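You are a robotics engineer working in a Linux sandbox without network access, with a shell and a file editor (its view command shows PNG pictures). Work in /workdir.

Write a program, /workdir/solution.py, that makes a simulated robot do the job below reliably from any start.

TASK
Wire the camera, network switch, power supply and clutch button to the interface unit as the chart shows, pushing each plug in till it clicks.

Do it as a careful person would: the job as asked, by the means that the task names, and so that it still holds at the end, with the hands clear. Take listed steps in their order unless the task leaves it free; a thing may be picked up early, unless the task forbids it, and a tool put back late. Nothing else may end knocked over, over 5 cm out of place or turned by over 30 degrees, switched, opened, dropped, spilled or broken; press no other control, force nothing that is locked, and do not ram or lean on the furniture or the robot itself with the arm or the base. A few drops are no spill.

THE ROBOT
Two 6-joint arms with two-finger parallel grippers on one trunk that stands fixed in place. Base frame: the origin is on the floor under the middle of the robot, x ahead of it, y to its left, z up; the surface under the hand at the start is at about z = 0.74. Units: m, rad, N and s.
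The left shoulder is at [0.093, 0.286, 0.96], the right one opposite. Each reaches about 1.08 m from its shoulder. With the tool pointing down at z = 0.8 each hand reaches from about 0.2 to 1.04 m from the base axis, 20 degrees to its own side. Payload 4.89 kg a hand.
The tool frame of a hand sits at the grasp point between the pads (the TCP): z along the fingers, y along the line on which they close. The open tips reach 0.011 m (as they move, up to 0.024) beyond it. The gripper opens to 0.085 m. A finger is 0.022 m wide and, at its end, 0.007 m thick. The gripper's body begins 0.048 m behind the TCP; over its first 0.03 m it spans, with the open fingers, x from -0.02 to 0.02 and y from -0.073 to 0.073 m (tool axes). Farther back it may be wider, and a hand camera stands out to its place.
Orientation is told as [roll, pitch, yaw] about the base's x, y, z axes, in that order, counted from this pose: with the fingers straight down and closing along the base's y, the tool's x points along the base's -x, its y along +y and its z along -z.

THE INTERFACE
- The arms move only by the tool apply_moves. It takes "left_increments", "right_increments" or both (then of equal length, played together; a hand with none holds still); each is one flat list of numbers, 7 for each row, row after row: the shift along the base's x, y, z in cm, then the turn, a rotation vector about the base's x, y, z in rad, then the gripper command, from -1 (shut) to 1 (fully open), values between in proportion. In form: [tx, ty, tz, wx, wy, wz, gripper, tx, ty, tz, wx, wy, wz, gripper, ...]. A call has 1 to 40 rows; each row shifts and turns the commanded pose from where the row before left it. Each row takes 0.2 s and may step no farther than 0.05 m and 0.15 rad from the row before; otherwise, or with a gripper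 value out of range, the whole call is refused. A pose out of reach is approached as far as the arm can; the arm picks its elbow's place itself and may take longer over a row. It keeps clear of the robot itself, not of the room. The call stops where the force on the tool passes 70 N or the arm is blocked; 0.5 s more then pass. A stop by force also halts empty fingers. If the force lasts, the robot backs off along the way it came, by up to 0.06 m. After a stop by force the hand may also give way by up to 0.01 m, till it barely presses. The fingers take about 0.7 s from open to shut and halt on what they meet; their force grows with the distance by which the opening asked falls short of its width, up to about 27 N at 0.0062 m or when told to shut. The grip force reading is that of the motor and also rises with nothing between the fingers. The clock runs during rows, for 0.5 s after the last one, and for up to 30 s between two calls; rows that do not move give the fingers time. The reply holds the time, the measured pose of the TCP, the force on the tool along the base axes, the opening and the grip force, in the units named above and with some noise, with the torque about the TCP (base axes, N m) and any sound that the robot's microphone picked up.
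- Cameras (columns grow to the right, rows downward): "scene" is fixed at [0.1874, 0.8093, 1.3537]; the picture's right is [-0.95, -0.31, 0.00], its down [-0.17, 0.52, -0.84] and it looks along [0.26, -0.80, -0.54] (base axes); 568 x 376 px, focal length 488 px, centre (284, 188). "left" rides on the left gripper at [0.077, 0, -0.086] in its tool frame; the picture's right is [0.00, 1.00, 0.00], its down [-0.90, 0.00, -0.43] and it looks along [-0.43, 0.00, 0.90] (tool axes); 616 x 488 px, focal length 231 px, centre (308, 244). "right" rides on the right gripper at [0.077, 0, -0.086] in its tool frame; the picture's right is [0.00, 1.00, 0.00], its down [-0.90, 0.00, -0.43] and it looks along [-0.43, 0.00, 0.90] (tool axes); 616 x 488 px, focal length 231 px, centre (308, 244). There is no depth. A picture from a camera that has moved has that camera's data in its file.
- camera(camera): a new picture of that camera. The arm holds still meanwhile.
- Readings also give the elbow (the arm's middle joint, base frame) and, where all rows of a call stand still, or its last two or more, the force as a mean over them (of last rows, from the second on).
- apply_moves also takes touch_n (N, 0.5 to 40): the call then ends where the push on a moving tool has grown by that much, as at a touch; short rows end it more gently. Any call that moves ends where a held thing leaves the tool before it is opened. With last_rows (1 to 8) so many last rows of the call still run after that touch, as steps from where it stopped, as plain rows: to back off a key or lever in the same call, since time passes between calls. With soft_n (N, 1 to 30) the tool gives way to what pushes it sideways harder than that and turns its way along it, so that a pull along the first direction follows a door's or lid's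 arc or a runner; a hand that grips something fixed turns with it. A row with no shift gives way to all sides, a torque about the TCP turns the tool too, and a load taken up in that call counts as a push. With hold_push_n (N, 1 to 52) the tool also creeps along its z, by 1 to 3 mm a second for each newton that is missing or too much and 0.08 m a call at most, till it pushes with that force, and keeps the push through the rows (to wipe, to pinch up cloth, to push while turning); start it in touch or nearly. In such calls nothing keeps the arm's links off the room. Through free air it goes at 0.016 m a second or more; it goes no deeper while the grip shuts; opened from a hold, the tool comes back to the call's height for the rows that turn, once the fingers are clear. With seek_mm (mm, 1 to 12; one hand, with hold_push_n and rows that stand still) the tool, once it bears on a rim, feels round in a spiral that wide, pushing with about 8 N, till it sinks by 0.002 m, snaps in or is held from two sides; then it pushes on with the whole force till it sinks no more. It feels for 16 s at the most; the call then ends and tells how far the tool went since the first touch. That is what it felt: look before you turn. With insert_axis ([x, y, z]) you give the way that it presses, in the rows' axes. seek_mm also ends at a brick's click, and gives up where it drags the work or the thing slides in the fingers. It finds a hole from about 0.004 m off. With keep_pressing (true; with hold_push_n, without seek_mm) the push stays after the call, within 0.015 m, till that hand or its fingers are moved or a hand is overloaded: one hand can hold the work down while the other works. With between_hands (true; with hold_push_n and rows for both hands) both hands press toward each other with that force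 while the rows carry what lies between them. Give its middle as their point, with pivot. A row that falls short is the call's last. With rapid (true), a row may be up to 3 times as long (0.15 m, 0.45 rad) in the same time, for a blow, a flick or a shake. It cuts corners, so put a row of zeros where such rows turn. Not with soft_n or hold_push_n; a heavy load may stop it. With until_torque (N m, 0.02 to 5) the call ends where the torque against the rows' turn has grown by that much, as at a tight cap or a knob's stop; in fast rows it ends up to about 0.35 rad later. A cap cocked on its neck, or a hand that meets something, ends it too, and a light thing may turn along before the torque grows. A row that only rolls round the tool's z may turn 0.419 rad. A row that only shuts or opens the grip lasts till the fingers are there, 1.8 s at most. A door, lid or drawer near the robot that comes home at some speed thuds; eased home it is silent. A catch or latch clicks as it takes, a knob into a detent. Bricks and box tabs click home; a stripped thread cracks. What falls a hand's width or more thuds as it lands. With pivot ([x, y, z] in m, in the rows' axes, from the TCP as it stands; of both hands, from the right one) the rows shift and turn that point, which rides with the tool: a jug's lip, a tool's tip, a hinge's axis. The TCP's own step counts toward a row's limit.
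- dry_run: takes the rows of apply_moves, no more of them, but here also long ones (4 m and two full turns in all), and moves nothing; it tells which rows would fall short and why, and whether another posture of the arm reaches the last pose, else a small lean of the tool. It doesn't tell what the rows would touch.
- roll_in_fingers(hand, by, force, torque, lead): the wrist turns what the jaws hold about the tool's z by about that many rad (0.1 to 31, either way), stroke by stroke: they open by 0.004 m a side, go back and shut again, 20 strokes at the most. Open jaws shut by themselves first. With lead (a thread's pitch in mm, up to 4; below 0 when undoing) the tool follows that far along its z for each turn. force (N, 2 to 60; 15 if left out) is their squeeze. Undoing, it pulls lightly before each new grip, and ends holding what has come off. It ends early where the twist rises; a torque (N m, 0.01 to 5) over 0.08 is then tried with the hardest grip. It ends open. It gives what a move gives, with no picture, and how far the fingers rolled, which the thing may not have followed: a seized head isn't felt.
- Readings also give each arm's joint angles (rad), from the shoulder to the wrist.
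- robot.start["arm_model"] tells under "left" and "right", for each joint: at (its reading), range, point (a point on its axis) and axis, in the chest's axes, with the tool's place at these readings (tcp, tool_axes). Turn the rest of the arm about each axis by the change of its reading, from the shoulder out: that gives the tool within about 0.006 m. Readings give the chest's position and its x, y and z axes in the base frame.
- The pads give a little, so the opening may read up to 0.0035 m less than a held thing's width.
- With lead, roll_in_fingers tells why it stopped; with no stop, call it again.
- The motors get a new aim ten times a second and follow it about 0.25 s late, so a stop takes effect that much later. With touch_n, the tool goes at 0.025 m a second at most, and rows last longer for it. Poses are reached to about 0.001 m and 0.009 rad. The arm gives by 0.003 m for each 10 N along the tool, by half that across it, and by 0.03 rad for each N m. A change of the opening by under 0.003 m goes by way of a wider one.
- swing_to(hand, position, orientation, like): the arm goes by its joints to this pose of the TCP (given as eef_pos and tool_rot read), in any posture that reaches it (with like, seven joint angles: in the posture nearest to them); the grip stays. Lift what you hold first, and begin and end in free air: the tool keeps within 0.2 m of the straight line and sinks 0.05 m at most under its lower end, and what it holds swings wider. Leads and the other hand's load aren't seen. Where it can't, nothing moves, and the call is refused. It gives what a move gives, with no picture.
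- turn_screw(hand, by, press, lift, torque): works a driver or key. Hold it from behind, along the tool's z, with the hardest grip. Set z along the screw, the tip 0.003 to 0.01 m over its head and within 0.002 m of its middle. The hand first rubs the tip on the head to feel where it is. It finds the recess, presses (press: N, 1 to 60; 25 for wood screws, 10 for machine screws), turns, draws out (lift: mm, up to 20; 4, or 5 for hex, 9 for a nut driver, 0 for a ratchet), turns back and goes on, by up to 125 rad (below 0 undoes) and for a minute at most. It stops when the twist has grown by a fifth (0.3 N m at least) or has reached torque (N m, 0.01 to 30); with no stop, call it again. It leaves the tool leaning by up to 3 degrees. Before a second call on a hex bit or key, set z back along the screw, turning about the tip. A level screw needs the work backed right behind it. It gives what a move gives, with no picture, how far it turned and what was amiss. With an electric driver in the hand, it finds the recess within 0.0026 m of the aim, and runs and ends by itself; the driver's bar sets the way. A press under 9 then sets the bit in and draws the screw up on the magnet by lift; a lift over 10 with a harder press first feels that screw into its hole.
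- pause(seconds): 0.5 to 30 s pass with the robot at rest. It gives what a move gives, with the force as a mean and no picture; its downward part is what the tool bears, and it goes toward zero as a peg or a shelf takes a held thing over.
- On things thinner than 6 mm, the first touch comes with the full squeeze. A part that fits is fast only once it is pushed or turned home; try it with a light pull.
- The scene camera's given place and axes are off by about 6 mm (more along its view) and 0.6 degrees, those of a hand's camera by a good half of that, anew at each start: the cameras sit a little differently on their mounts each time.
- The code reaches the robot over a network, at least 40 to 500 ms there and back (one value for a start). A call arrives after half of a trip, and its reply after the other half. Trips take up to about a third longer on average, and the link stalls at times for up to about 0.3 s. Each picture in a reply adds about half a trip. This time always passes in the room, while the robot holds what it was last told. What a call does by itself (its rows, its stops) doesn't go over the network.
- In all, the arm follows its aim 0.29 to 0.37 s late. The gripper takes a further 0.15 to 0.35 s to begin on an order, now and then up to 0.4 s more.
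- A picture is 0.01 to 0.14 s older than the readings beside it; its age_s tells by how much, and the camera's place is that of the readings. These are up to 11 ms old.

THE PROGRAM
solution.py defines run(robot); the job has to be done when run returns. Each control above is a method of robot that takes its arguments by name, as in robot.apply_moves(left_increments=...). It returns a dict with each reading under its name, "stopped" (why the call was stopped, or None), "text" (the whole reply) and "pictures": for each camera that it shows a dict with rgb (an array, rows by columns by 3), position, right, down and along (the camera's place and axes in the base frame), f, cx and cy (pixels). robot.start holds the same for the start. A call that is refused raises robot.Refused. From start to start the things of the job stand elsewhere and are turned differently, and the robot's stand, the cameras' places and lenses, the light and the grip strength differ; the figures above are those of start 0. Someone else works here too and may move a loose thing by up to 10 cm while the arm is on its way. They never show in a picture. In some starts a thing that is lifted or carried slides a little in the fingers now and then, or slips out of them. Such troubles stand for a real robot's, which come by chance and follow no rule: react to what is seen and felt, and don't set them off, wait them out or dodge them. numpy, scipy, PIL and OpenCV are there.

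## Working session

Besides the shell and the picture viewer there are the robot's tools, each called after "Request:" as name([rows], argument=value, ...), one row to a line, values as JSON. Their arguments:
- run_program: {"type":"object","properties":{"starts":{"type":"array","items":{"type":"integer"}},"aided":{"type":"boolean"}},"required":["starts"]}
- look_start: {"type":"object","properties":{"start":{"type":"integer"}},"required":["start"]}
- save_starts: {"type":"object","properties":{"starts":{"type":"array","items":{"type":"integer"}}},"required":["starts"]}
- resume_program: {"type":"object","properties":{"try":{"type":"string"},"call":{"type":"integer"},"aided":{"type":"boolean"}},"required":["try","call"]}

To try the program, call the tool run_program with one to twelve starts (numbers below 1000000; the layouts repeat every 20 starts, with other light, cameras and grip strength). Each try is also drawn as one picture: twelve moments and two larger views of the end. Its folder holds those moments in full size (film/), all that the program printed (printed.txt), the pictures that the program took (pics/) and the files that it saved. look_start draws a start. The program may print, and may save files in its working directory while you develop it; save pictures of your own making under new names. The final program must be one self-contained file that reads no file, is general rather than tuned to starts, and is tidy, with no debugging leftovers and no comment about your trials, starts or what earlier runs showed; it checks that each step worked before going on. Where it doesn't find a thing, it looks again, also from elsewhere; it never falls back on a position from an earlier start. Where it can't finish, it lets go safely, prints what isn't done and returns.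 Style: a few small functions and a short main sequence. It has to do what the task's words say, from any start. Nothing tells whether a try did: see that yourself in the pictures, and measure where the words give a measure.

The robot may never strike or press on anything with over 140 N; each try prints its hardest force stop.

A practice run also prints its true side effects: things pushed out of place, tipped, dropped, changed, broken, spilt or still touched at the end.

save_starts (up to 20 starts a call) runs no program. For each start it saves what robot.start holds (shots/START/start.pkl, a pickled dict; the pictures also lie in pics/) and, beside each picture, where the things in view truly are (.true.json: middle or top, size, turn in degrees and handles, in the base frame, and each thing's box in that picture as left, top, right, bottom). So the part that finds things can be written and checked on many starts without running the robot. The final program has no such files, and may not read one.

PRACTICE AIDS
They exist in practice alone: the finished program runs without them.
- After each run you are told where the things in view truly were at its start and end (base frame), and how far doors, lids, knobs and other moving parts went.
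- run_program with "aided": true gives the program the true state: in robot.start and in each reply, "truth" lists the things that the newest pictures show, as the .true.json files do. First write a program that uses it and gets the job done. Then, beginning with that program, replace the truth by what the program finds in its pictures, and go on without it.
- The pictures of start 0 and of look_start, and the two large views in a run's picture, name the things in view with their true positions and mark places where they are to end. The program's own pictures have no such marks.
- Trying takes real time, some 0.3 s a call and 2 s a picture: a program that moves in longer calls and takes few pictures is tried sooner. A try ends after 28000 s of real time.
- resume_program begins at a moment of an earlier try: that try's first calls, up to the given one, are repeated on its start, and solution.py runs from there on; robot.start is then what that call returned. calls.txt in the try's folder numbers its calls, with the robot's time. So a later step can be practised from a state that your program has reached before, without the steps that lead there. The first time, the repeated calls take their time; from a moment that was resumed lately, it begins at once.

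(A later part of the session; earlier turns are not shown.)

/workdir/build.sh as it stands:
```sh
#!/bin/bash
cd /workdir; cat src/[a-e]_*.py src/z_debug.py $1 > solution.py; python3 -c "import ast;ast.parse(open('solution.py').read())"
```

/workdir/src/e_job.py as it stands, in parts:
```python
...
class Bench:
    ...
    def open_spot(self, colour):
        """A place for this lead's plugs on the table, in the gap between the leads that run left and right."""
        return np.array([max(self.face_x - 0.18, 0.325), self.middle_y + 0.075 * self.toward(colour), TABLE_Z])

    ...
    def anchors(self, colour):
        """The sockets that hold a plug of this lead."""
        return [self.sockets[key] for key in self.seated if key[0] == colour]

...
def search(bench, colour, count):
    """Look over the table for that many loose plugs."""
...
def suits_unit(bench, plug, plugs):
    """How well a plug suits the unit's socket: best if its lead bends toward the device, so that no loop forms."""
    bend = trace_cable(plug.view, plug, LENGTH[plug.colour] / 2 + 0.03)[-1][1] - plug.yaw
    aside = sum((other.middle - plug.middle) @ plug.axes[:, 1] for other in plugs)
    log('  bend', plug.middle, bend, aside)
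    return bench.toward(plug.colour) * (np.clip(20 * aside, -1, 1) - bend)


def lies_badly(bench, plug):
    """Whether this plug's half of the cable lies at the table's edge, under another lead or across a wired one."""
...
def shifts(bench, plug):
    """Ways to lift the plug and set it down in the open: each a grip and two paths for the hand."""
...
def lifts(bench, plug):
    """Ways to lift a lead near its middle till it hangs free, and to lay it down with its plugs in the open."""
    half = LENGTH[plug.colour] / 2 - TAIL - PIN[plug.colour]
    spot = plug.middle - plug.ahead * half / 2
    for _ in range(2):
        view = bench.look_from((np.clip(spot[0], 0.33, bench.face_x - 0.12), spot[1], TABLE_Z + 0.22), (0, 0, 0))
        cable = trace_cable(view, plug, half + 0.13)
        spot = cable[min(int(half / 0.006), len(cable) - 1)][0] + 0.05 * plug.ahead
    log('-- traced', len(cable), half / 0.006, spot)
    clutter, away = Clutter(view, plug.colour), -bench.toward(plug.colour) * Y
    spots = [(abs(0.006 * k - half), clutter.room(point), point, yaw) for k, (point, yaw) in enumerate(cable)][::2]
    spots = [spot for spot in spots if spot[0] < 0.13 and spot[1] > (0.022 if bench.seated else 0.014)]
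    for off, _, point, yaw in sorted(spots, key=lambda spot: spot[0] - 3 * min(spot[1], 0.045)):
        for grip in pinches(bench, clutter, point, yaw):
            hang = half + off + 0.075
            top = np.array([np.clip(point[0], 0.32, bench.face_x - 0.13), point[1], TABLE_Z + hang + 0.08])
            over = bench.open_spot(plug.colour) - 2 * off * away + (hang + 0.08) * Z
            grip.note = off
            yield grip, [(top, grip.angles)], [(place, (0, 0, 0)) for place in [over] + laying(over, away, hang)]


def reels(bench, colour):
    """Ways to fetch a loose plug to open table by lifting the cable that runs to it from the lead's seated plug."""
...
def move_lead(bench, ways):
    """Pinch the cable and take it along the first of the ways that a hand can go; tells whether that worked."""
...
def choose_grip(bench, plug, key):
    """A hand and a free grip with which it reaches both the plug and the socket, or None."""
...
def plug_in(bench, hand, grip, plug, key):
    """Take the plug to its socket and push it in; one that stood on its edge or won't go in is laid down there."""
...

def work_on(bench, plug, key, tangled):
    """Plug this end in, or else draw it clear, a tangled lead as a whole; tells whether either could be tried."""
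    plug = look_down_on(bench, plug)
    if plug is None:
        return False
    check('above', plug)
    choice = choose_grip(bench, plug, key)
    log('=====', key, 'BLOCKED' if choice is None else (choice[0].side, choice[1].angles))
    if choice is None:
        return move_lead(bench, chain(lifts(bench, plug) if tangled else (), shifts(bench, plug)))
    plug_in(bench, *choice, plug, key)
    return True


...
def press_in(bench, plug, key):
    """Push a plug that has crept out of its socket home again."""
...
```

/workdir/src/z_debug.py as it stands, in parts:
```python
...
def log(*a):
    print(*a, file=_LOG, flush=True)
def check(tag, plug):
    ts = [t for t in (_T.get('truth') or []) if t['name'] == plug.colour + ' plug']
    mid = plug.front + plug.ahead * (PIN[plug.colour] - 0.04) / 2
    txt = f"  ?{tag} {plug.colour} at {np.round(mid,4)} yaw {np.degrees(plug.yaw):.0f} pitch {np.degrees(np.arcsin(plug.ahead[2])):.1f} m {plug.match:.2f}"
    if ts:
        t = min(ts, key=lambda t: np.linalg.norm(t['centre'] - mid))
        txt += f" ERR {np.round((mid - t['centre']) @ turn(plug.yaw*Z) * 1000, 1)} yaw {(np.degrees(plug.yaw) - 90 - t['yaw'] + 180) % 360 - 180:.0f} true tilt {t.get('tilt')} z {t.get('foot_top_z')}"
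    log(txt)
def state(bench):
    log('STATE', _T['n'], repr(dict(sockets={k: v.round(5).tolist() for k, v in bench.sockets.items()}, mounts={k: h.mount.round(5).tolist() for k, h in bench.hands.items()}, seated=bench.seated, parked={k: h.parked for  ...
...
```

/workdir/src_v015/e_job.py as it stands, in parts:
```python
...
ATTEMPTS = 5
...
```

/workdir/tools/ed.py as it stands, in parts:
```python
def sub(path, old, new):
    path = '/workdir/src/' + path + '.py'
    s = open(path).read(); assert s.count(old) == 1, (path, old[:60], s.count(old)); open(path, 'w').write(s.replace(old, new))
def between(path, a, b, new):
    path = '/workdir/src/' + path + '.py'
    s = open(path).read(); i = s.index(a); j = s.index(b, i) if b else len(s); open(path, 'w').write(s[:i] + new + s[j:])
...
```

```bash
cd /workdir; grep -n -A22 "^def wire(" runs/024_start19/solution.py | cut -c1-170; python3 tools/brief.py 024 | cut -c1-260; python3 tools/brief.py 027 | cut -c1-260; python3 tools/swing.py plug | awk '{print}' | python3 -c "
import sys,re,numpy as np
R=[]
for l in sys.stdin:
    v=[float(x) for x in re.findall(r'(?<![\w_])-?\d+\.\d*|nan',l)]
    if len(v)>=7: R.append((l.split()[2],v[0],v[2],v[4],l.strip()))
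for e in ('unit','device'):
  for outer in (True,False):
    s=[r for r in R if r[0]==e and (r[1]<r[2])==outer]
    print(e,'me outer' if outer else 'me inner',len(s),'other after',np.nanpercentile([r[3] for r in s],[0,10,50,90,100]).round(3) if s else '', 'moved toward edge',np.nanpercentile([r[2]-r[3] for r in s],[0,50,90,100]).round(3))
    if outer: print('\n'.join('    '+r[4] for r in s[:12]))
"
```

```text
960:def wire(bench, colour):
961-    """Plug in both ends of a lead, after lifting it out from under the leads that are wired."""
962-    lifted = False
963-    for _ in range(ATTEMPTS):
964-        keys = [(colour, end) for end in ("unit", "device") if (colour, end) not in bench.seated]
965-        if not keys:
966-            return
967-        state(bench)
968-        plugs = sorted(search(bench, colour, len(keys)), key=lambda plug: -suits_unit(bench, plug))
969-        log('===== found', colour, len(plugs), 'of', len(keys))
970-        if len(keys) == 2 and not lifted and any(buried(bench, plug) for plug in plugs):
971-            lifted = any(move_lead(bench, lifts(bench, plug)) for plug in plugs)
972-            if lifted:
973-                continue
974-        if not any(work_on(bench, plug, key) for plug, key in zip(plugs, keys)):
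975-            seated = [key for key in bench.seated if key[0] == colour]
976-            ways = [reels(bench, key) for key in seated] or [lifts(bench, plug) for plug in plugs]
977-            any(move_lead(bench, way) for way in ways)
978-
979-
980-def press_in(bench, plug, key):
981-    """Push a plug that has crept out of its socket home again."""
982-    hand, grip = next(bench.hands_for(plug.middle[1])), body_grip(plug, 0.32)
--
1080:def wire(bench, colour):
1081-    """Plug in both ends of a lead, after lifting it out from under the leads that are wired."""
1082-    lifted = False
1083-    for _ in range(ATTEMPTS):
1084-        keys = [(colour, end) for end in ("device", "unit") if (colour, end) not in bench.seated]
1085-        if not keys:
1086-            return
1087-        state(bench)
1088-        plugs = sorted(search(bench, colour, len(keys)), key=lambda plug: -suits_unit(bench, plug))
1089-        log('===== found', colour, len(plugs), 'of', len(keys))
1090-        if len(keys) == 2 and not lifted and any(buried(bench, plug) for plug in plugs):
1091-            lifted = any(move_lead(bench, lifts(bench, plug)) for plug in plugs)
1092-            if lifted:
1093-                continue
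1094-        if not any(work_on(bench, plug, key) for plug, key in zip(plugs, keys)):
1095-            seated = [key for key in bench.seated if key[0] == colour]
1096-            ways = [reels(bench, key) for key in seated] or [lifts(bench, plug) for plug in plugs]
1097-            any(move_lead(bench, way) for way in ways)
1098-
1099-
1100-
1101-def run(robot):
1102-    robot = _T['robot'] = _Spy(robot)
1 |Y: Prd21 ok Pru25 TIP195 Pu28 ok |B: Pd32 ok Pu36 ok
6 OOR#21 |Y: Pd21 ok Pu25 ok |B: Pd29 ok Pu33 ok
8 |Y: Bd21 d Bd24 d Pd27 ok Bu31 d Pu34 ok |B: Pd38 ok Pu42 ok
11 |Y: Prd21 ok Pu25 ok |B: L Bd33 d Pd36 x tok Pu40 ok
12 |Y: Prd21 STOP#59 Prd24 TIP194 Pd27 ok Bu31 d Bu34 d! R Pu39 Bu42 d Pu45 TIP139 Pu48 TIP143 R0 |B: Pd54 POP#237 Pd57 ok Pu61 ok low0.27
16 OOR#21 |Y: Prd21 ok Pu25 ok |B: Pd29 ok Pu33 ok
18 |Y: Pd21 ok Pu25 ok |B: Pd29 ok Pu33 ok
19 |Y: Pd21 ok Pu25 ok |B: Pd29 ok lost35 R lost41 R0 lost46 R0 lost51 R0 lost56 R0 lost61 R0 lost66 R0 lost71 R0 lost76 R0
62 |Y: Bu21 L Bu26 d Pu29 ok Bd33 d Pd36 ok |B: Bu40 L Bu45 d Pu48 ok Pd52 ok |R: L Bu60 d Pu63 ok Pd67 ok |G: L Pu75 ok Bd79 d Pd82 ok
67 |Y: Bu21 L Pu26 ok Bd30 d Pd33 ok |B: Bu37 L Bu42 d Pu45 ok Bd49 d Bd52 d Pd55 ok |R: L Bu63 d Pu66 ok Pd70 ok |G: L Pu78 ok Bd82 d Pd85 ok
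69 |Y: Bu21 L Pu26 ok Bd30 d Pd33 ok |B: Bu37 L Bu42 d Pu45 ok Pd49 ok |R: L Bu57 d Pu60 ok Pd64 ok |G: L Pu72 ok Bd76 d Pd79 ok
71 |Y: Bu21 L Pu26 ok Bd30 d Pd33 ok |B: lost39 lost43 lost47 |R: L Bu53 d Pu56 ok Pd60 ok |G: L Pu68 ok Bd72 d Pd75 ok |B: lost84 lost88 lost92 lost99 lost103 lost107 lost114 lost118 lost122
72 |Y: Bu21 L Pu26 ok Bd30 d Pd33 ok |B: Bu37 L Bu42 d Pu45 ok Pd49 ok |R: L0 L Bu59 d Pu62 ok Pd66 ok |G: L Pu74 ok Bd78 d Pd81 ok
76 OOR#21 |Y: Bu21 L Pu26 Bu29 L Pu34 ok Bd38 d Pd41 ok |B: Bu45 L Bu50 d Pu53 ok Pd57 ok |R: L Bu65 d Pu68 ok Pd72 ok |G: L Bu80 d Pu83 ok Bd87 d Pd90 ok
77 |Y: Bu21 L Pu26 ok Bd30 d Pd33 ok |B: Bu37 L Bu42 d Pu45 ok Bd49 d Pd52 ok |R: L Bu60 d Pu63 ok Pd67 ok |G: L Pu75 ok Bd79 d Pd82 x tok
78 |Y: Bu21 L Bu26 d Pu29 ok Bd33 d Pd36 ok |B: Bu40 L Bu45 STOP#196 d! Pd47 ok Pu51 ok |R: L Bu59 d Pu62 ok Pd66 ok |G: L Bu74 d Pu77 ok Bd81 d Pd84 ok
unit me outer 8 other after [-0.249 -0.239 -0.167 -0.048 -0.047] moved toward edge [-0.047  0.     0.011  0.034]
    028_start51   blue   unit   me [-0.26  -0.067] -119 | other [-0.249 -0.039] -> [-0.249 -0.036] moved 0.003
    027_start78   yellow unit   me [-0.235  0.251]   99 | other [-0.234  0.031] -> [-0.235  0.03 ] moved 0.001
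    030_start11   blue   unit   me [-0.254 -0.031] -126 | other [-0.22  -0.103] -> [-0.22  -0.102] moved 0.001
    030_start91   yellow unit   me [-0.273 -0.103] -103 | other [-0.206  0.216] -> [-0.199  0.22 ] moved 0.009
    027_start71   yellow unit   me [-0.15  -0.038]   93 | other [-0.101 -0.079] -> [-0.135 -0.052] moved 0.043
    025_start52   yellow unit   me [-0.155  0.029]  135 | other [-0.112 -0.138] -> [-0.113 -0.134] moved 0.004
    028_start31   red    unit   me [-0.216 -0.079] -128 | other [-0.084 -0.071] -> [-0.048 -0.053] moved 0.040
    028_start71   red    unit   me [-0.217 -0.072] -123 | other [-0.094 -0.061] -> [-0.047 -0.053] moved 0.048
unit me inner 153 other after [-0.271 -0.258 -0.223 -0.174 -0.105] moved toward edge [-0.006  0.004  0.035  0.116]
device me outer 7 other after [-0.166 -0.155 -0.116 -0.109 -0.108] moved toward edge [-0.031 -0.01   0.003  0.007]
    025_start46   red    device me [-0.234  0.051]  -57 | other [-0.197  0.073] -> [-0.166  0.066] moved 0.031
    024_start11   blue   device me [-0.184  0.182]  106 | other [-0.153  0.234] -> [-0.147  0.351] moved 0.117
    024_start12   yellow device me [-0.162  0.104]   33 | other [-0.126 -0.116] -> [-0.126 -0.116] moved 0.000
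    030_start97   red    device me [-0.205 -0.217]  -86 | other [-0.109  0.021] -> [-0.116  0.007] moved 0.016
    027_start78   blue   device me [-0.185  0.026]   88 | other [-0.141 -0.   ] -> [-0.113  0.02 ] moved 0.035
    030_start11   red    device me [-0.21  -0.032]  -91 | other [-0.12  -0.011] -> [-0.11  -0.034] moved 0.025
    030_start81   green  device me [-0.178 -0.05 ] -114 | other [-0.131  0.027] -> [-0.108 -0.001] moved 0.037
device me inner 14 other after [-0.269 -0.267 -0.202 -0.163 -0.111] moved toward edge [0.    0.038 0.082 0.101]
```

```bash
cd /workdir; cat tools/ed.py; cat > /tmp/e1.py <<'EOF'
from tools.ed import *
between(J, 'def work_on(', 'def press_in(', '''def plug_if_free(bench, plug, key):
    """Plug this end in if a hand can grip it as it lies; tells whether that could be tried."""
    plug = look_down_on(bench, plug)
    choice = plug and choose_grip(bench, plug, key)
    check('above', plug) if plug else None
    log('=====', key, 'BLOCKED' if choice is None else (choice[0].side, choice[1].angles))
    if choice:
        plug_in(bench, *choice, plug, key)
    return bool(choice)


def draw_clear(bench, plugs, tangled):
    """Draw one of the plugs into the open, or a tangled lead as a whole; a plug near the table's edge goes first."""
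    plugs = sorted(plugs, key=lambda plug: min(plug.middle[0] - bench.edge_x, 0.08))
    for plug in filter(None, (look_down_on(bench, plug) for plug in plugs)):
        check('above', plug)
        if move_lead(bench, chain(lifts(bench, plug) if tangled else (), shifts(bench, plug))):
            return True
    return False


def wire(bench, colour):
    """Plug in both ends of a lead, after laying it out afresh if it lies badly; gives up where nothing avails."""
    lifted, idle = False, 0
    for attempt in range(ATTEMPTS):
        keys = [(colour, end) for end in ("unit", "device") if (colour, end) not in bench.seated]
        if not keys or idle == 3:
            return
        state(bench)
        found, unplugged = search(bench, colour, len(keys)), len(keys) == 2
        plugs = sorted(found, key=lambda plug: -suits_unit(bench, plug, found))
        log('===== found', colour, len(plugs), 'of', len(keys))
        if unplugged and not lifted and any(lies_badly(bench, plug) for plug in plugs):
            lifted = any(move_lead(bench, lifts(bench, plug)) for plug in plugs)
            if lifted:
                continue
        if any(plug_if_free(bench, plug, key) for plug, key in zip(plugs, keys)):
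            continue
        if not draw_clear(bench, plugs, tangled=unplugged and attempt % 3 == 2):
            ways = [lifts(bench, plug) for plug in plugs] if unplugged else [reels(bench, colour)]
            idle += not any(move_lead(bench, way) for way in ways)


''')
sub(J, "max(self.face_x - 0.18, 0.325)", "max(self.face_x - 0.17, 0.325)")
sub(J, "over = bench.open_spot(plug.colour) - 2 * off * away + (hang + 0.08) * Z", "over = bench.open_spot(plug.colour) + off * (0.2 * X - 2 * away) + (hang + 0.08) * Z")
EOF
PYTHONPATH=. python3 /tmp/e1.py; diff src_v032/e_job.py src/e_job.py; cat exp/stress2.py | head -30
```

```text
def sub(path, old, new):
    path = '/workdir/src/' + path + '.py'
    s = open(path).read(); assert s.count(old) == 1, (path, old[:60], s.count(old)); open(path, 'w').write(s.replace(old, new))
def between(path, a, b, new):
    path = '/workdir/src/' + path + '.py'
    s = open(path).read(); i = s.index(a); j = s.index(b, i) if b else len(s); open(path, 'w').write(s[:i] + new + s[j:])
A, B, C, D, J = 'a_head', 'b_sockets', 'c_plugs', 'd_hand', 'e_job'
82c82
<         return np.array([max(self.face_x - 0.18, 0.325), self.middle_y + 0.075 * self.toward(colour), TABLE_Z])
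---
>         return np.array([max(self.face_x - 0.17, 0.325), self.middle_y + 0.075 * self.toward(colour), TABLE_Z])
233c233
<             over = bench.open_spot(plug.colour) - 2 * off * away + (hang + 0.08) * Z
---
>             over = bench.open_spot(plug.colour) + off * (0.2 * X - 2 * away) + (hang + 0.08) * Z
469,470c469,470
< def work_on(bench, plug, key, tangled):
<     """Plug this end in, or else draw it clear, a tangled lead as a whole; tells whether either could be tried."""
---
> def plug_if_free(bench, plug, key):
>     """Plug this end in if a hand can grip it as it lies; tells whether that could be tried."""
472,475c472,473
<     if plug is None:
<         return False
<     check('above', plug)
<     choice = choose_grip(bench, plug, key)
---
>     choice = plug and choose_grip(bench, plug, key)
>     check('above', plug) if plug else None
477,480c475,487
<     if choice is None:
<         return move_lead(bench, chain(lifts(bench, plug) if tangled else (), shifts(bench, plug)))
<     plug_in(bench, *choice, plug, key)
<     return True
---
>     if choice:
>         plug_in(bench, *choice, plug, key)
>     return bool(choice)
> 
> 
> def draw_clear(bench, plugs, tangled):
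>     """Draw one of the plugs into the open, or a tangled lead as a whole; a plug near the table's edge goes first."""
>     plugs = sorted(plugs, key=lambda plug: min(plug.middle[0] - bench.edge_x, 0.08))
>     for plug in filter(None, (look_down_on(bench, plug) for plug in plugs)):
>         check('above', plug)
>         if move_lead(bench, chain(lifts(bench, plug) if tangled else (), shifts(bench, plug))):
>             return True
>     return False
491c498
<         found = search(bench, colour, len(keys))
---
>         found, unplugged = search(bench, colour, len(keys)), len(keys) == 2
494c501
<         if len(keys) == 2 and not lifted and any(lies_badly(bench, plug) for plug in plugs):
---
>         if unplugged and not lifted and any(lies_badly(bench, plug) for plug in plugs):
498,500c505,508
<         tangled = len(keys) == 2 and attempt % 3 == 2
<         if not any(work_on(bench, plug, key, tangled) for plug, key in zip(plugs, keys)):
<             ways = [lifts(bench, plug) for plug in plugs] if len(keys) == 2 else [reels(bench, colour)]
---
>         if any(plug_if_free(bench, plug, key) for plug, key in zip(plugs, keys)):
>             continue
>         if not draw_clear(bench, plugs, tangled=unplugged and attempt % 3 == 2):
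>             ways = [lifts(bench, plug) for plug in plugs] if unplugged else [reels(bench, colour)]


# ==== STRESS: force lifts and nose shifts
_holds, _work_on, _choose = holds, work_on, choose_grip
_S = {'done': set(), 'force': False}
def holds(bench, plug):
    hs = list(_holds(bench, plug))
    return sorted(hs, key=lambda h: h[2] > 0) if _S['force'] else hs
def choose_grip(bench, plug, key):
    return None if _S['force'] else _choose(bench, plug, key)
def work_on(bench, plug, key, tangled):
    colour = key[0]; both = not any(k[0] == colour for k in bench.seated)
    if both and colour in ('yellow', 'blue') and (colour, 'lift') not in _S['done']:
        _S['done'].add((colour, 'lift')); _S['force'] = tangled = True
    elif (colour, both) not in _S['done'] and (colour, both) in (('yellow', False), ('blue', True), ('red', True), ('green', False)):
        _S['done'].add((colour, both)); _S['force'] = True
    try:
        return _work_on(bench, plug, key, tangled)
    finally:
        _S['force'] = False
```

```bash
cd /workdir; cat > exp/stress4.py <<'EOF'


# ==== STRESS: the unit's end counts as blocked while no end is seated, so that the device's end goes first
_plug_if_free, _S = plug_if_free, set()
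def plug_if_free(bench, plug, key):
    if key[1] == 'unit' and not bench.anchors(key[0]) and key[0] not in _S:
        _S.add(key[0])
        return False
    return _plug_if_free(bench, plug, key)
EOF
./build.sh exp/stress4.py
```

```text
(no output)
```

Request:
run_program(starts=[1,2,3,5,7,8,9,11,13,16,18,19], aided=true)

```text
start 1: the program ran to its end; ended at 652 s after 348 calls; force stops 0; side effects: none; picture: runs/035_start1/film.png
truly, at the start (base frame, m): blue lead middle [0.33, -0.316, 0.743]; blue plug middle [0.321, -0.153, 0.747], turned 12.0 degrees; blue plug middle [0.272, -0.163, 0.747], turned 12.0 degrees; yellow lead middle [0.453, -0.258, 0.743]; yellow plug middle [0.463, -0.123, 0.747], turned 6.0 degrees; yellow plug middle [0.413, -0.128, 0.747], turned 6.0 degrees; red lead middle [0.257, 0.122, 0.743]; red plug middle [0.316, 0.003, 0.747], turned -164.0 degrees; red plug middle [0.268, -0.011, 0.747], turned -164.0 degrees; green lead middle [0.322, 0.149, 0.743]; green plug middle [0.412, 0.01, 0.747], turned -156.0 degrees; green plug middle [0.366, -0.011, 0.747], turned -156.0 degrees; wiring chart middle [0.783, -0.171, 0.873], turned -92.0 degrees; gear cover middle [0.58, -0.59, 0.76], turned -90.0 degrees
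truly, at the end (base frame, m): blue lead middle [0.357, 0.175, 0.757]; blue plug middle [0.499, 0.026, 0.78], turned -92.0 degrees; blue plug middle [0.5, 0.325, 0.78], turned -90.0 degrees; yellow lead middle [0.372, 0.14, 0.759]; yellow plug middle [0.501, 0.078, 0.78], turned -90.0 degrees; yellow plug middle [0.501, 0.2, 0.78], turned -89.0 degrees; red lead middle [0.373, -0.127, 0.759]; red plug middle [0.5, -0.078, 0.78], turned -90.0 degrees; red plug middle [0.5, -0.2, 0.78], turned -91.0 degrees; green lead middle [0.358, -0.177, 0.76]; green plug middle [0.502, -0.325, 0.78], turned 91.0 degrees; green plug middle [0.502, -0.026, 0.78], turned 90.0 degrees; thumb nut middle [0.48, -0.58, 0.747], turned -90.0 degrees; thumb nut middle [0.48, -0.64, 0.747], turned -90.0 degrees; new pinion middle [0.35, -0.65, 0.751], turned -90.0 degrees; gear cover middle [0.58, -0.59, 0.76], turned -90.0 degrees

start 2: the program ran to its end; ended at 777 s after 377 calls; force stops 0; side effects: none; picture: runs/035_start2/film.png
truly, at the start (base frame, m): blue lead middle [0.484, -0.334, 0.743]; blue plug middle [0.427, -0.18, 0.747], turned 28.0 degrees; blue plug middle [0.384, -0.206, 0.747], turned 30.0 degrees; yellow lead middle [0.473, -0.318, 0.745]; yellow plug middle [0.572, -0.225, 0.747], turned -33.0 degrees; yellow plug middle [0.531, -0.195, 0.747], turned -37.0 degrees; red lead middle [0.425, 0.108, 0.743]; red plug middle [0.423, -0.025, 0.747], turned 169.0 degrees; red plug middle [0.374, -0.015, 0.747], turned 168.0 degrees; green lead middle [0.568, 0.072, 0.743]; green plug middle [0.55, -0.097, 0.747], turned 146.0 degrees; green plug middle [0.509, -0.068, 0.747], turned 146.0 degrees; thumb nut middle [0.58, -0.68, 0.747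], turned -90.0 degrees; wiring chart middle [0.878, -0.285, 0.873], turned -95.0 degrees; gear cover middle [0.68, -0.69, 0.76], turned -90.0 degrees
truly, at the end (base frame, m): blue lead middle [0.459, 0.074, 0.753]; blue plug middle [0.599, -0.074, 0.779], turned -90.0 degrees; blue plug middle [0.599, 0.225, 0.78], turned -90.0 degrees; yellow lead middle [0.472, 0.032, 0.76]; yellow plug middle [0.601, -0.022, 0.78], turned -90.0 degrees; yellow plug middle [0.601, 0.1, 0.78], turned -90.0 degrees; red lead middle [0.472, -0.237, 0.759]; red plug middle [0.6, -0.178, 0.78], turned -90.0 degrees; red plug middle [0.599, -0.3, 0.78], turned -91.0 degrees; green lead middle [0.461, -0.255, 0.76]; green plug middle [0.602, -0.425, 0.78], turned 90.0 degrees; green plug middle [0.602, -0.126, 0.78], turned 90.0 degrees; new pinion middle [0.45, -0.75, 0.751], turned -90.0 degrees; thumb nut middle [0.58, -0.68, 0.747], turned -90.0 degrees; thumb nut middle [0.58, -0.74, 0.747], turned -90.0 degrees; toothed slide middle [0.425, -0.851, 0.76], turned -90.0 degrees

start 3: the program ran to its end; ended at 532 s after 281 calls; force stops 0; side effects: none; picture: runs/035_start3/film.png
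truly, at the start (base frame, m): blue lead middle [0.309, -0.261, 0.743]; blue plug middle [0.341, -0.101, 0.747], turned -3.0 degrees; blue plug middle [0.291, -0.099, 0.747], turned -3.0 degrees; yellow lead middle [0.374, -0.14, 0.743]; yellow plug middle [0.389, -0.027, 0.747], turned -26.0 degrees; yellow plug middle [0.344, -0.006, 0.747], turned -26.0 degrees; red lead middle [0.291, 0.229, 0.743]; red plug middle [0.309, 0.097, 0.747], turned 177.0 degrees; red plug middle [0.259, 0.099, 0.747], turned 177.0 degrees; green lead middle [0.391, 0.328, 0.743]; green plug middle [0.447, 0.171, 0.747], turned -169.0 degrees; green plug middle [0.397, 0.162, 0.747], turned -169.0 degrees; light switch rocker middle [0.935, 0.3, 1.123], turned to 7.0 degrees (shut -7.0, open 7.0); wiring chart middle [0.818, 0.023, 0.873], turned -88.0 degrees
truly, at the end (base frame, m): blue lead middle [0.358, 0.226, 0.756]; blue plug middle [0.499, 0.076, 0.78], turned -90.0 degrees; blue plug middle [0.499, 0.375, 0.78], turned -89.0 degrees; yellow lead middle [0.386, 0.151, 0.758]; yellow plug middle [0.501, 0.128, 0.78], turned -90.0 degrees; yellow plug middle [0.501, 0.25, 0.78], turned -90.0 degrees; red lead middle [0.372, -0.088, 0.763]; red plug middle [0.5, -0.15, 0.78], turned 89.0 degrees; red plug middle [0.5, -0.028, 0.78], turned 90.0 degrees; green lead middle [0.357, -0.127, 0.757]; green plug middle [0.502, 0.024, 0.78], turned -90.0 degrees; green plug middle [0.502, -0.275, 0.78], turned -90.0 degrees; thumb nut middle [0.48, -0.59, 0.747], turned -90.0 degrees; new pinion middle [0.35, -0.6, 0.751], turned -90.0 degrees; thumb nut middle [0.48, -0.53, 0.747], turned -90.0 degrees; toothed slide middle [0.325, -0.701, 0.76], turned -90.0 degrees
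truly, parts that move: light switch rocker turns from -7 (shut) to 7 (open) degrees: 7 at the start, 7 to 7 on the way, 7 at the end

start 5: the program ran to its end; ended at 658 s after 361 calls; force stops 0; side effects: none; picture: runs/035_start5/film.png
truly, at the start (base frame, m): blue lead middle [0.366, -0.222, 0.743]; blue plug middle [0.425, -0.069, 0.747], turned -12.0 degrees; blue plug middle [0.376, -0.059, 0.747], turned -12.0 degrees; yellow lead middle [0.557, -0.173, 0.743]; yellow plug middle [0.541, -0.037, 0.747], turned 22.0 degrees; yellow plug middle [0.494, -0.056, 0.747], turned 22.0 degrees; red lead middle [0.377, 0.229, 0.743]; red plug middle [0.414, 0.1, 0.747], turned -175.0 degrees; red plug middle [0.364, 0.095, 0.747], turned -175.0 degrees; green lead middle [0.446, 0.396, 0.743]; green plug middle [0.558, 0.274, 0.747], turned -146.0 degrees; green plug middle [0.516, 0.246, 0.747], turned -146.0 degrees; thumb nut middle [0.58, -0.48, 0.747], turned -90.0 degrees; gear cover middle [0.68, -0.49, 0.76], turned -90.0 degrees; wiring chart middle [0.912, 0.025, 0.873], turned -91.0 degrees
truly, at the end (base frame, m): blue lead middle [0.459, 0.277, 0.755]; blue plug middle [0.599, 0.126, 0.78], turned -90.0 degrees; blue plug middle [0.598, 0.424, 0.781], turned -88.0 degrees; yellow lead middle [0.474, 0.25, 0.765]; yellow plug middle [0.601, 0.178, 0.78], turned -90.0 degrees; yellow plug middle [0.601, 0.3, 0.78], turned -90.0 degrees; red lead middle [0.472, -0.041, 0.759]; red plug middle [0.6, 0.022, 0.78], turned -90.0 degrees; red plug middle [0.6, -0.1, 0.781], turned -91.0 degrees; green lead middle [0.457, -0.077, 0.757]; green plug middle [0.602, 0.074, 0.78], turned -90.0 degrees; green plug middle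 [0.602, -0.225, 0.78], turned -90.0 degrees; toothed slide middle [0.425, -0.651, 0.76], turned -90.0 degrees; new pinion middle [0.45, -0.55, 0.751], turned -90.0 degrees; thumb nut middle [0.58, -0.54, 0.747], turned -90.0 degrees; toothed slide middle [0.435, -0.769, 0.76], turned 90.0 degrees

start 7: the program ran to its end; ended at 552 s after 306 calls; force stops 0; side effects: none; picture: runs/035_start7/film.png
truly, at the start (base frame, m): blue lead middle [0.381, -0.268, 0.743]; blue plug middle [0.352, -0.107, 0.747], turned 19.0 degrees; blue plug middle [0.305, -0.124, 0.747], turned 19.0 degrees; yellow lead middle [0.331, -0.153, 0.747]; yellow plug middle [0.414, -0.049, 0.747], turned -28.0 degrees; yellow plug middle [0.369, -0.025, 0.747], turned -28.0 degrees; red lead middle [0.261, 0.273, 0.743]; red plug middle [0.314, 0.15, 0.747], turned -167.0 degrees; red plug middle [0.265, 0.139, 0.747], turned -167.0 degrees; green lead middle [0.458, 0.314, 0.743]; green plug middle [0.489, 0.152, 0.747], turned -178.0 degrees; green plug middle [0.439, 0.15, 0.747], turned -178.0 degrees; light switch rocker middle [0.935, 0.3, 1.123], turned to 7.0 degrees (shut -7.0, open 7.0); wiring chart middle [0.764, 0.028, 0.873], turned -88.0 degrees
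truly, at the end (base frame, m): blue lead middle [0.358, 0.223, 0.754]; blue plug middle [0.499, 0.076, 0.78], turned -91.0 degrees; blue plug middle [0.499, 0.374, 0.781], turned -89.0 degrees; yellow lead middle [0.372, 0.192, 0.765]; yellow plug middle [0.501, 0.128, 0.781], turned -90.0 degrees; yellow plug middle [0.501, 0.25, 0.78], turned -90.0 degrees; red lead middle [0.372, -0.091, 0.767]; red plug middle [0.5, -0.15, 0.78], turned 89.0 degrees; red plug middle [0.499, -0.028, 0.781], turned 90.0 degrees; green lead middle [0.358, -0.126, 0.755]; green plug middle [0.502, 0.024, 0.78], turned -90.0 degrees; green plug middle [0.502, -0.275, 0.78], turned -90.0 degrees; thumb nut middle [0.48, -0.59, 0.747], turned -90.0 degrees; new pinion middle [0.35, -0.6, 0.751], turned -90.0 degrees; thumb nut middle [0.48, -0.53, 0.747], turned -90.0 degrees; toothed slide middle [0.325, -0.701, 0.76], turned -90.0 degrees
truly, parts that move: light switch rocker turns from -7 (shut) to 7 (open) degrees: 7 at the start, 7 to 7 on the way, 7 at the end

start 8: the program ran to its end; ended at 577 s after 300 calls; force stops 0; side effects: none; picture: runs/035_start8/film.png
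truly, at the start (base frame, m): blue lead middle [0.29, -0.258, 0.743]; blue plug middle [0.348, -0.106, 0.747], turned -12.0 degrees; blue plug middle [0.299, -0.095, 0.747], turned -12.0 degrees; yellow lead middle [0.46, -0.09, 0.743]; yellow plug middle [0.476, 0.044, 0.747], turned 4.0 degrees; yellow plug middle [0.426, 0.041, 0.747], turned 4.0 degrees; red lead middle [0.268, 0.226, 0.743]; red plug middle [0.34, 0.113, 0.747], turned -158.0 degrees; red plug middle [0.293, 0.094, 0.747], turned -158.0 degrees; green lead middle [0.399, 0.344, 0.743]; green plug middle [0.484, 0.202, 0.747], turned -158.0 degrees; green plug middle [0.437, 0.183, 0.747], turned -158.0 degrees; wiring chart middle [0.783, -0.088, 0.873], turned -96.0 degrees
truly, at the end (base frame, m): blue lead middle [0.357, 0.22, 0.755]; blue plug middle [0.499, 0.077, 0.78], turned -91.0 degrees; blue plug middle [0.499, 0.374, 0.78], turned -89.0 degrees; yellow lead middle [0.372, 0.195, 0.759]; yellow plug middle [0.501, 0.128, 0.78], turned -90.0 degrees; yellow plug middle [0.501, 0.25, 0.78], turned -90.0 degrees; red lead middle [0.372, -0.092, 0.765]; red plug middle [0.5, -0.15, 0.78], turned 90.0 degrees; red plug middle [0.5, -0.028, 0.78], turned 90.0 degrees; green lead middle [0.357, -0.126, 0.755]; green plug middle [0.502, 0.024, 0.78], turned -90.0 degrees; green plug middle [0.502, -0.275, 0.78], turned -90.0 degrees; thumb nut middle [0.48, -0.59, 0.747], turned -90.0 degrees; new pinion middle [0.35, -0.6, 0.751], turned -90.0 degrees; thumb nut middle [0.48, -0.53, 0.747], turned -90.0 degrees; toothed slide middle [0.325, -0.701, 0.76], turned -90.0 degrees

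start 9: the program ran to its end; ended at 547 s after 302 calls; force stops 0; side effects: none; picture: runs/035_start9/film.png
truly, at the start (base frame, m): blue lead middle [0.372, -0.302, 0.743]; blue plug middle [0.376, -0.139, 0.747], turned 8.0 degrees; blue plug middle [0.326, -0.146, 0.747], turned 8.0 degrees; yellow lead middle [0.469, -0.38, 0.743]; yellow plug middle [0.516, -0.253, 0.747], turned -10.0 degrees; yellow plug middle [0.467, -0.244, 0.747], turned -10.0 degrees; red lead middle [0.367, 0.155, 0.743]; red plug middle [0.388, 0.023, 0.747], turned 178.0 degrees; red plug middle [0.338, 0.024, 0.747], turned 178.0 degrees; green lead middle [0.491, 0.181, 0.743]; green plug middle [0.524, 0.014, 0.747], turned 166.0 degrees; green plug middle [0.475, 0.026, 0.747], turned 166.0 degrees; wiring chart middle [0.853, -0.114, 0.873], turned -95.0 degrees
truly, at the end (base frame, m): blue lead middle [0.408, 0.07, 0.755]; blue plug middle [0.549, -0.073, 0.78], turned -92.0 degrees; blue plug middle [0.549, 0.225, 0.781], turned -90.0 degrees; yellow lead middle [0.422, 0.045, 0.758]; yellow plug middle [0.551, -0.022, 0.78], turned -90.0 degrees; yellow plug middle [0.551, 0.1, 0.78], turned -90.0 degrees; red lead middle [0.422, -0.241, 0.758]; red plug middle [0.55, -0.178, 0.78], turned -90.0 degrees; red plug middle [0.55, -0.299, 0.78], turned -92.0 degrees; green lead middle [0.408, -0.289, 0.756]; green plug middle [0.552, -0.126, 0.78], turned -90.0 degrees; green plug middle [0.552, -0.425, 0.78], turned -90.0 degrees; thumb nut middle [0.53, -0.68, 0.747], turned -90.0 degrees; new pinion middle [0.4, -0.75, 0.751], turned -90.0 degrees; thumb nut middle [0.53, -0.74, 0.747], turned -90.0 degrees; gear cover middle [0.63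, -0.69, 0.76], turned -90.0 degrees

start 11: the program ran to its end; ended at 674 s after 376 calls; force stops 0; side effects: none; picture: runs/035_start11/film.png
truly, at the start (base frame, m): blue lead middle [0.527, -0.259, 0.744]; blue plug middle [0.482, -0.101, 0.747], turned 17.0 degrees; blue plug middle [0.44, -0.123, 0.747], turned 26.0 degrees; yellow lead middle [0.544, -0.219, 0.743]; yellow plug middle [0.611, -0.104, 0.747], turned -13.0 degrees; yellow plug middle [0.565, -0.083, 0.747], turned -19.0 degrees; red lead middle [0.424, 0.147, 0.743]; red plug middle [0.483, 0.027, 0.747], turned -165.0 degrees; red plug middle [0.435, 0.014, 0.747], turned -165.0 degrees; green lead middle [0.563, 0.166, 0.743]; green plug middle [0.609, 0.007, 0.747], turned -173.0 degrees; green plug middle [0.559, 0.001, 0.747], turned -173.0 degrees; wiring chart middle [0.961, -0.133, 0.873], turned -90.0 degrees
truly, at the end (base frame, m): blue lead middle [0.507, 0.173, 0.757]; blue plug middle [0.649, 0.027, 0.781], turned -92.0 degrees; blue plug middle [0.649, 0.324, 0.78], turned -88.0 degrees; yellow lead middle [0.523, 0.13, 0.757]; yellow plug middle [0.651, 0.078, 0.78], turned -89.0 degrees; yellow plug middle [0.651, 0.199, 0.78], turned -89.0 degrees; red lead middle [0.522, -0.139, 0.759]; red plug middle [0.65, -0.078, 0.78], turned -90.0 degrees; red plug middle [0.65, -0.2, 0.78], turned -90.0 degrees; green lead middle [0.507, -0.172, 0.756]; green plug middle [0.652, -0.026, 0.78], turned -90.0 degrees; green plug middle [0.652, -0.325, 0.78], turned -90.0 degrees; new pinion middle [0.5, -0.65, 0.751], turned -90.0 degrees; toothed slide middle [0.475, -0.751, 0.76], turned -90.0 degrees; thumb nut middle [0.63, -0.58, 0.747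], turned -90.0 degrees; thumb nut middle [0.63, -0.64, 0.747], turned -90.0 degrees

start 13: the program ran to its end; ended at 664 s after 344 calls; force stops 0; side effects: none; picture: runs/035_start13/film.png
truly, at the start (base frame, m): blue lead middle [0.382, -0.087, 0.743]; blue plug middle [0.407, 0.074, 0.747], turned 0.0 degrees; blue plug middle [0.357, 0.074, 0.747], turned 0.0 degrees; yellow lead middle [0.545, -0.183, 0.743]; yellow plug middle [0.569, -0.05, 0.747], turned 0.0 degrees; yellow plug middle [0.519, -0.05, 0.747], turned 0.0 degrees; red lead middle [0.439, 0.385, 0.743]; red plug middle [0.447, 0.251, 0.747], turned 173.0 degrees; red plug middle [0.397, 0.257, 0.747], turned 173.0 degrees; green lead middle [0.553, 0.423, 0.743]; green plug middle [0.552, 0.253, 0.747], turned 154.0 degrees; green plug middle [0.507, 0.276, 0.747], turned 154.0 degrees; wiring chart middle [0.873, -0.046, 0.873], turned -100.0 degrees
truly, at the end (base frame, m): blue lead middle [0.458, 0.27, 0.755]; blue plug middle [0.599, 0.126, 0.78], turned -91.0 degrees; blue plug middle [0.6, 0.425, 0.78], turned -90.0 degrees; yellow lead middle [0.472, 0.244, 0.758]; yellow plug middle [0.601, 0.178, 0.78], turned -91.0 degrees; yellow plug middle [0.601, 0.3, 0.78], turned -90.0 degrees; red lead middle [0.472, -0.037, 0.759]; red plug middle [0.6, 0.022, 0.78], turned -90.0 degrees; red plug middle [0.6, -0.1, 0.78], turned -90.0 degrees; green lead middle [0.459, -0.088, 0.76]; green plug middle [0.602, 0.074, 0.78], turned -90.0 degrees; green plug middle [0.602, -0.225, 0.78], turned -90.0 degrees; toothed slide middle [0.425, -0.651, 0.76], turned -90.0 degrees; new pinion middle [0.45, -0.55, 0.751], turned -90.0 degrees; thumb nut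 middle [0.58, -0.54, 0.747], turned -90.0 degrees; toothed slide middle [0.435, -0.769, 0.76], turned 90.0 degrees

start 16: the program ran to its end; ended at 575 s after 320 calls; force stops 0; side effects: none; picture: runs/035_start16/film.png
truly, at the start (base frame, m): blue lead middle [0.276, -0.297, 0.743]; blue plug middle [0.298, -0.135, 0.747], turned 1.0 degrees; blue plug middle [0.248, -0.136, 0.747], turned 1.0 degrees; yellow lead middle [0.417, -0.242, 0.743]; yellow plug middle [0.407, -0.106, 0.747], turned 19.0 degrees; yellow plug middle [0.36, -0.122, 0.747], turned 19.0 degrees; red lead middle [0.239, 0.113, 0.743]; red plug middle [0.255, -0.02, 0.747], turned 176.0 degrees; red plug middle [0.205, -0.016, 0.747], turned 176.0 degrees; green lead middle [0.381, 0.181, 0.743]; green plug middle [0.397, 0.012, 0.747], turned 161.0 degrees; green plug middle [0.349, 0.028, 0.747], turned 161.0 degrees; wiring chart middle [0.741, -0.102, 0.873], turned -86.0 degrees
truly, at the end (base frame, m): blue lead middle [0.307, 0.126, 0.756]; blue plug middle [0.449, -0.024, 0.78], turned -91.0 degrees; blue plug middle [0.45, 0.275, 0.78], turned -90.0 degrees; yellow lead middle [0.323, 0.097, 0.759]; yellow plug middle [0.451, 0.028, 0.78], turned -90.0 degrees; yellow plug middle [0.451, 0.15, 0.78], turned -90.0 degrees; red lead middle [0.322, -0.185, 0.761]; red plug middle [0.45, -0.25, 0.78], turned 90.0 degrees; red plug middle [0.45, -0.128, 0.78], turned 90.0 degrees; green lead middle [0.309, -0.241, 0.758]; green plug middle [0.452, -0.076, 0.78], turned -90.0 degrees; green plug middle [0.452, -0.375, 0.78], turned -90.0 degrees; thumb nut middle [0.43, -0.63, 0.747], turned -90.0 degrees; gear cover middle [0.53, -0.64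, 0.76], turned -90.0 degrees; thumb nut middle [0.43, -0.69, 0.747], turned -90.0 degrees; new pinion middle [0.3, -0.7, 0.751], turned -90.0 degrees

start 18: the program ran to its end; ended at 643 s after 320 calls; force stops 0; side effects: none; picture: runs/035_start18/film.png
truly, at the start (base frame, m): blue lead middle [0.395, -0.224, 0.743]; blue plug middle [0.379, -0.062, 0.747], turned 14.0 degrees; blue plug middle [0.331, -0.074, 0.747], turned 15.0 degrees; yellow lead middle [0.43, -0.325, 0.744]; yellow plug middle [0.515, -0.216, 0.747], turned -27.0 degrees; yellow plug middle [0.459, -0.194, 0.747], turned -27.0 degrees; red lead middle [0.393, 0.184, 0.743]; red plug middle [0.376, 0.052, 0.747], turned 164.0 degrees; red plug middle [0.328, 0.066, 0.747], turned 161.0 degrees; green lead middle [0.466, 0.167, 0.743]; green plug middle [0.47, 0.002, 0.747], turned 178.0 degrees; green plug middle [0.42, 0.007, 0.747], turned 174.0 degrees; light switch rocker middle [0.985, 0.25, 1.123], turned to 7.0 degrees (shut -7.0, open 7.0); wiring chart middle [0.825, -0.062, 0.873], turned -96.0 degrees
truly, at the end (base frame, m): blue lead middle [0.408, 0.175, 0.755]; blue plug middle [0.549, 0.026, 0.78], turned -91.0 degrees; blue plug middle [0.55, 0.325, 0.78], turned -90.0 degrees; yellow lead middle [0.421, 0.138, 0.762]; yellow plug middle [0.552, 0.078, 0.78], turned -90.0 degrees; yellow plug middle [0.551, 0.2, 0.78], turned -90.0 degrees; red lead middle [0.446, -0.127, 0.764]; red plug middle [0.55, -0.2, 0.78], turned 90.0 degrees; red plug middle [0.55, -0.078, 0.78], turned 90.0 degrees; green lead middle [0.408, -0.171, 0.754]; green plug middle [0.552, -0.026, 0.78], turned -90.0 degrees; green plug middle [0.552, -0.325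, 0.78], turned -90.0 degrees; new pinion middle [0.4, -0.65, 0.751], turned -90.0 degrees; thumb nut middle [0.53, -0.58, 0.747], turned -90.0 degrees; thumb nut middle [0.53, -0.64, 0.747], turned -90.0 degrees; toothed slide middle [0.375, -0.751, 0.76], turned -90.0 degrees
truly, parts that move: light switch rocker turns from -7 (shut) to 7 (open) degrees: 7 at the start, 7 to 7 on the way, 7 at the end

start 19: the program ran to its end; ended at 703 s after 329 calls; force stops 0; side effects: none; picture: runs/035_start19/film.png
truly, at the start (base frame, m): blue lead middle [0.412, -0.215, 0.743]; blue plug middle [0.419, -0.051, 0.747], turned 6.0 degrees; blue plug middle [0.369, -0.057, 0.747], turned 6.0 degrees; yellow lead middle [0.52, -0.251, 0.743]; yellow plug middle [0.534, -0.116, 0.747], turned 5.0 degrees; yellow plug middle [0.484, -0.12, 0.747], turned 5.0 degrees; red lead middle [0.376, 0.195, 0.743]; red plug middle [0.447, 0.082, 0.747], turned -158.0 degrees; red plug middle [0.401, 0.064, 0.747], turned -158.0 degrees; green lead middle [0.545, 0.299, 0.743]; green plug middle [0.57, 0.135, 0.747], turned 180.0 degrees; green plug middle [0.519, 0.135, 0.747], turned 180.0 degrees; thumb nut middle [0.58, -0.63, 0.747], turned -90.0 degrees; gear cover middle [0.68, -0.64, 0.76], turned -90.0 degrees; thumb nut middle [0.58, -0.69, 0.747], turned -90.0 degrees; wiring chart middle [0.867, -0.141, 0.873], turned -95.0 degrees
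truly, at the end (base frame, m): blue lead middle [0.458, 0.131, 0.755]; blue plug middle [0.599, -0.023, 0.78], turned -92.0 degrees; blue plug middle [0.599, 0.275, 0.78], turned -90.0 degrees; yellow lead middle [0.472, 0.087, 0.761]; yellow plug middle [0.601, 0.028, 0.78], turned -90.0 degrees; yellow plug middle [0.601, 0.15, 0.78], turned -90.0 degrees; red lead middle [0.472, -0.187, 0.759]; red plug middle [0.6, -0.128, 0.78], turned -90.0 degrees; red plug middle [0.6, -0.25, 0.78], turned -90.0 degrees; green lead middle [0.46, -0.233, 0.757]; green plug middle [0.602, -0.076, 0.78], turned -90.0 degrees; green plug middle [0.602, -0.375, 0.78], turned -90.0 degrees; new pinion middle [0.45, -0.7, 0.751], turned -90.0 degrees; thumb nut middle [0.58, -0.63, 0.747], turned -90.0 degrees; toothed slide middle [0.425, -0.801, 0.76], turned -90.0 degrees; thumb nut middle [0.58, -0.69, 0.747], turned -90.0 degrees
```

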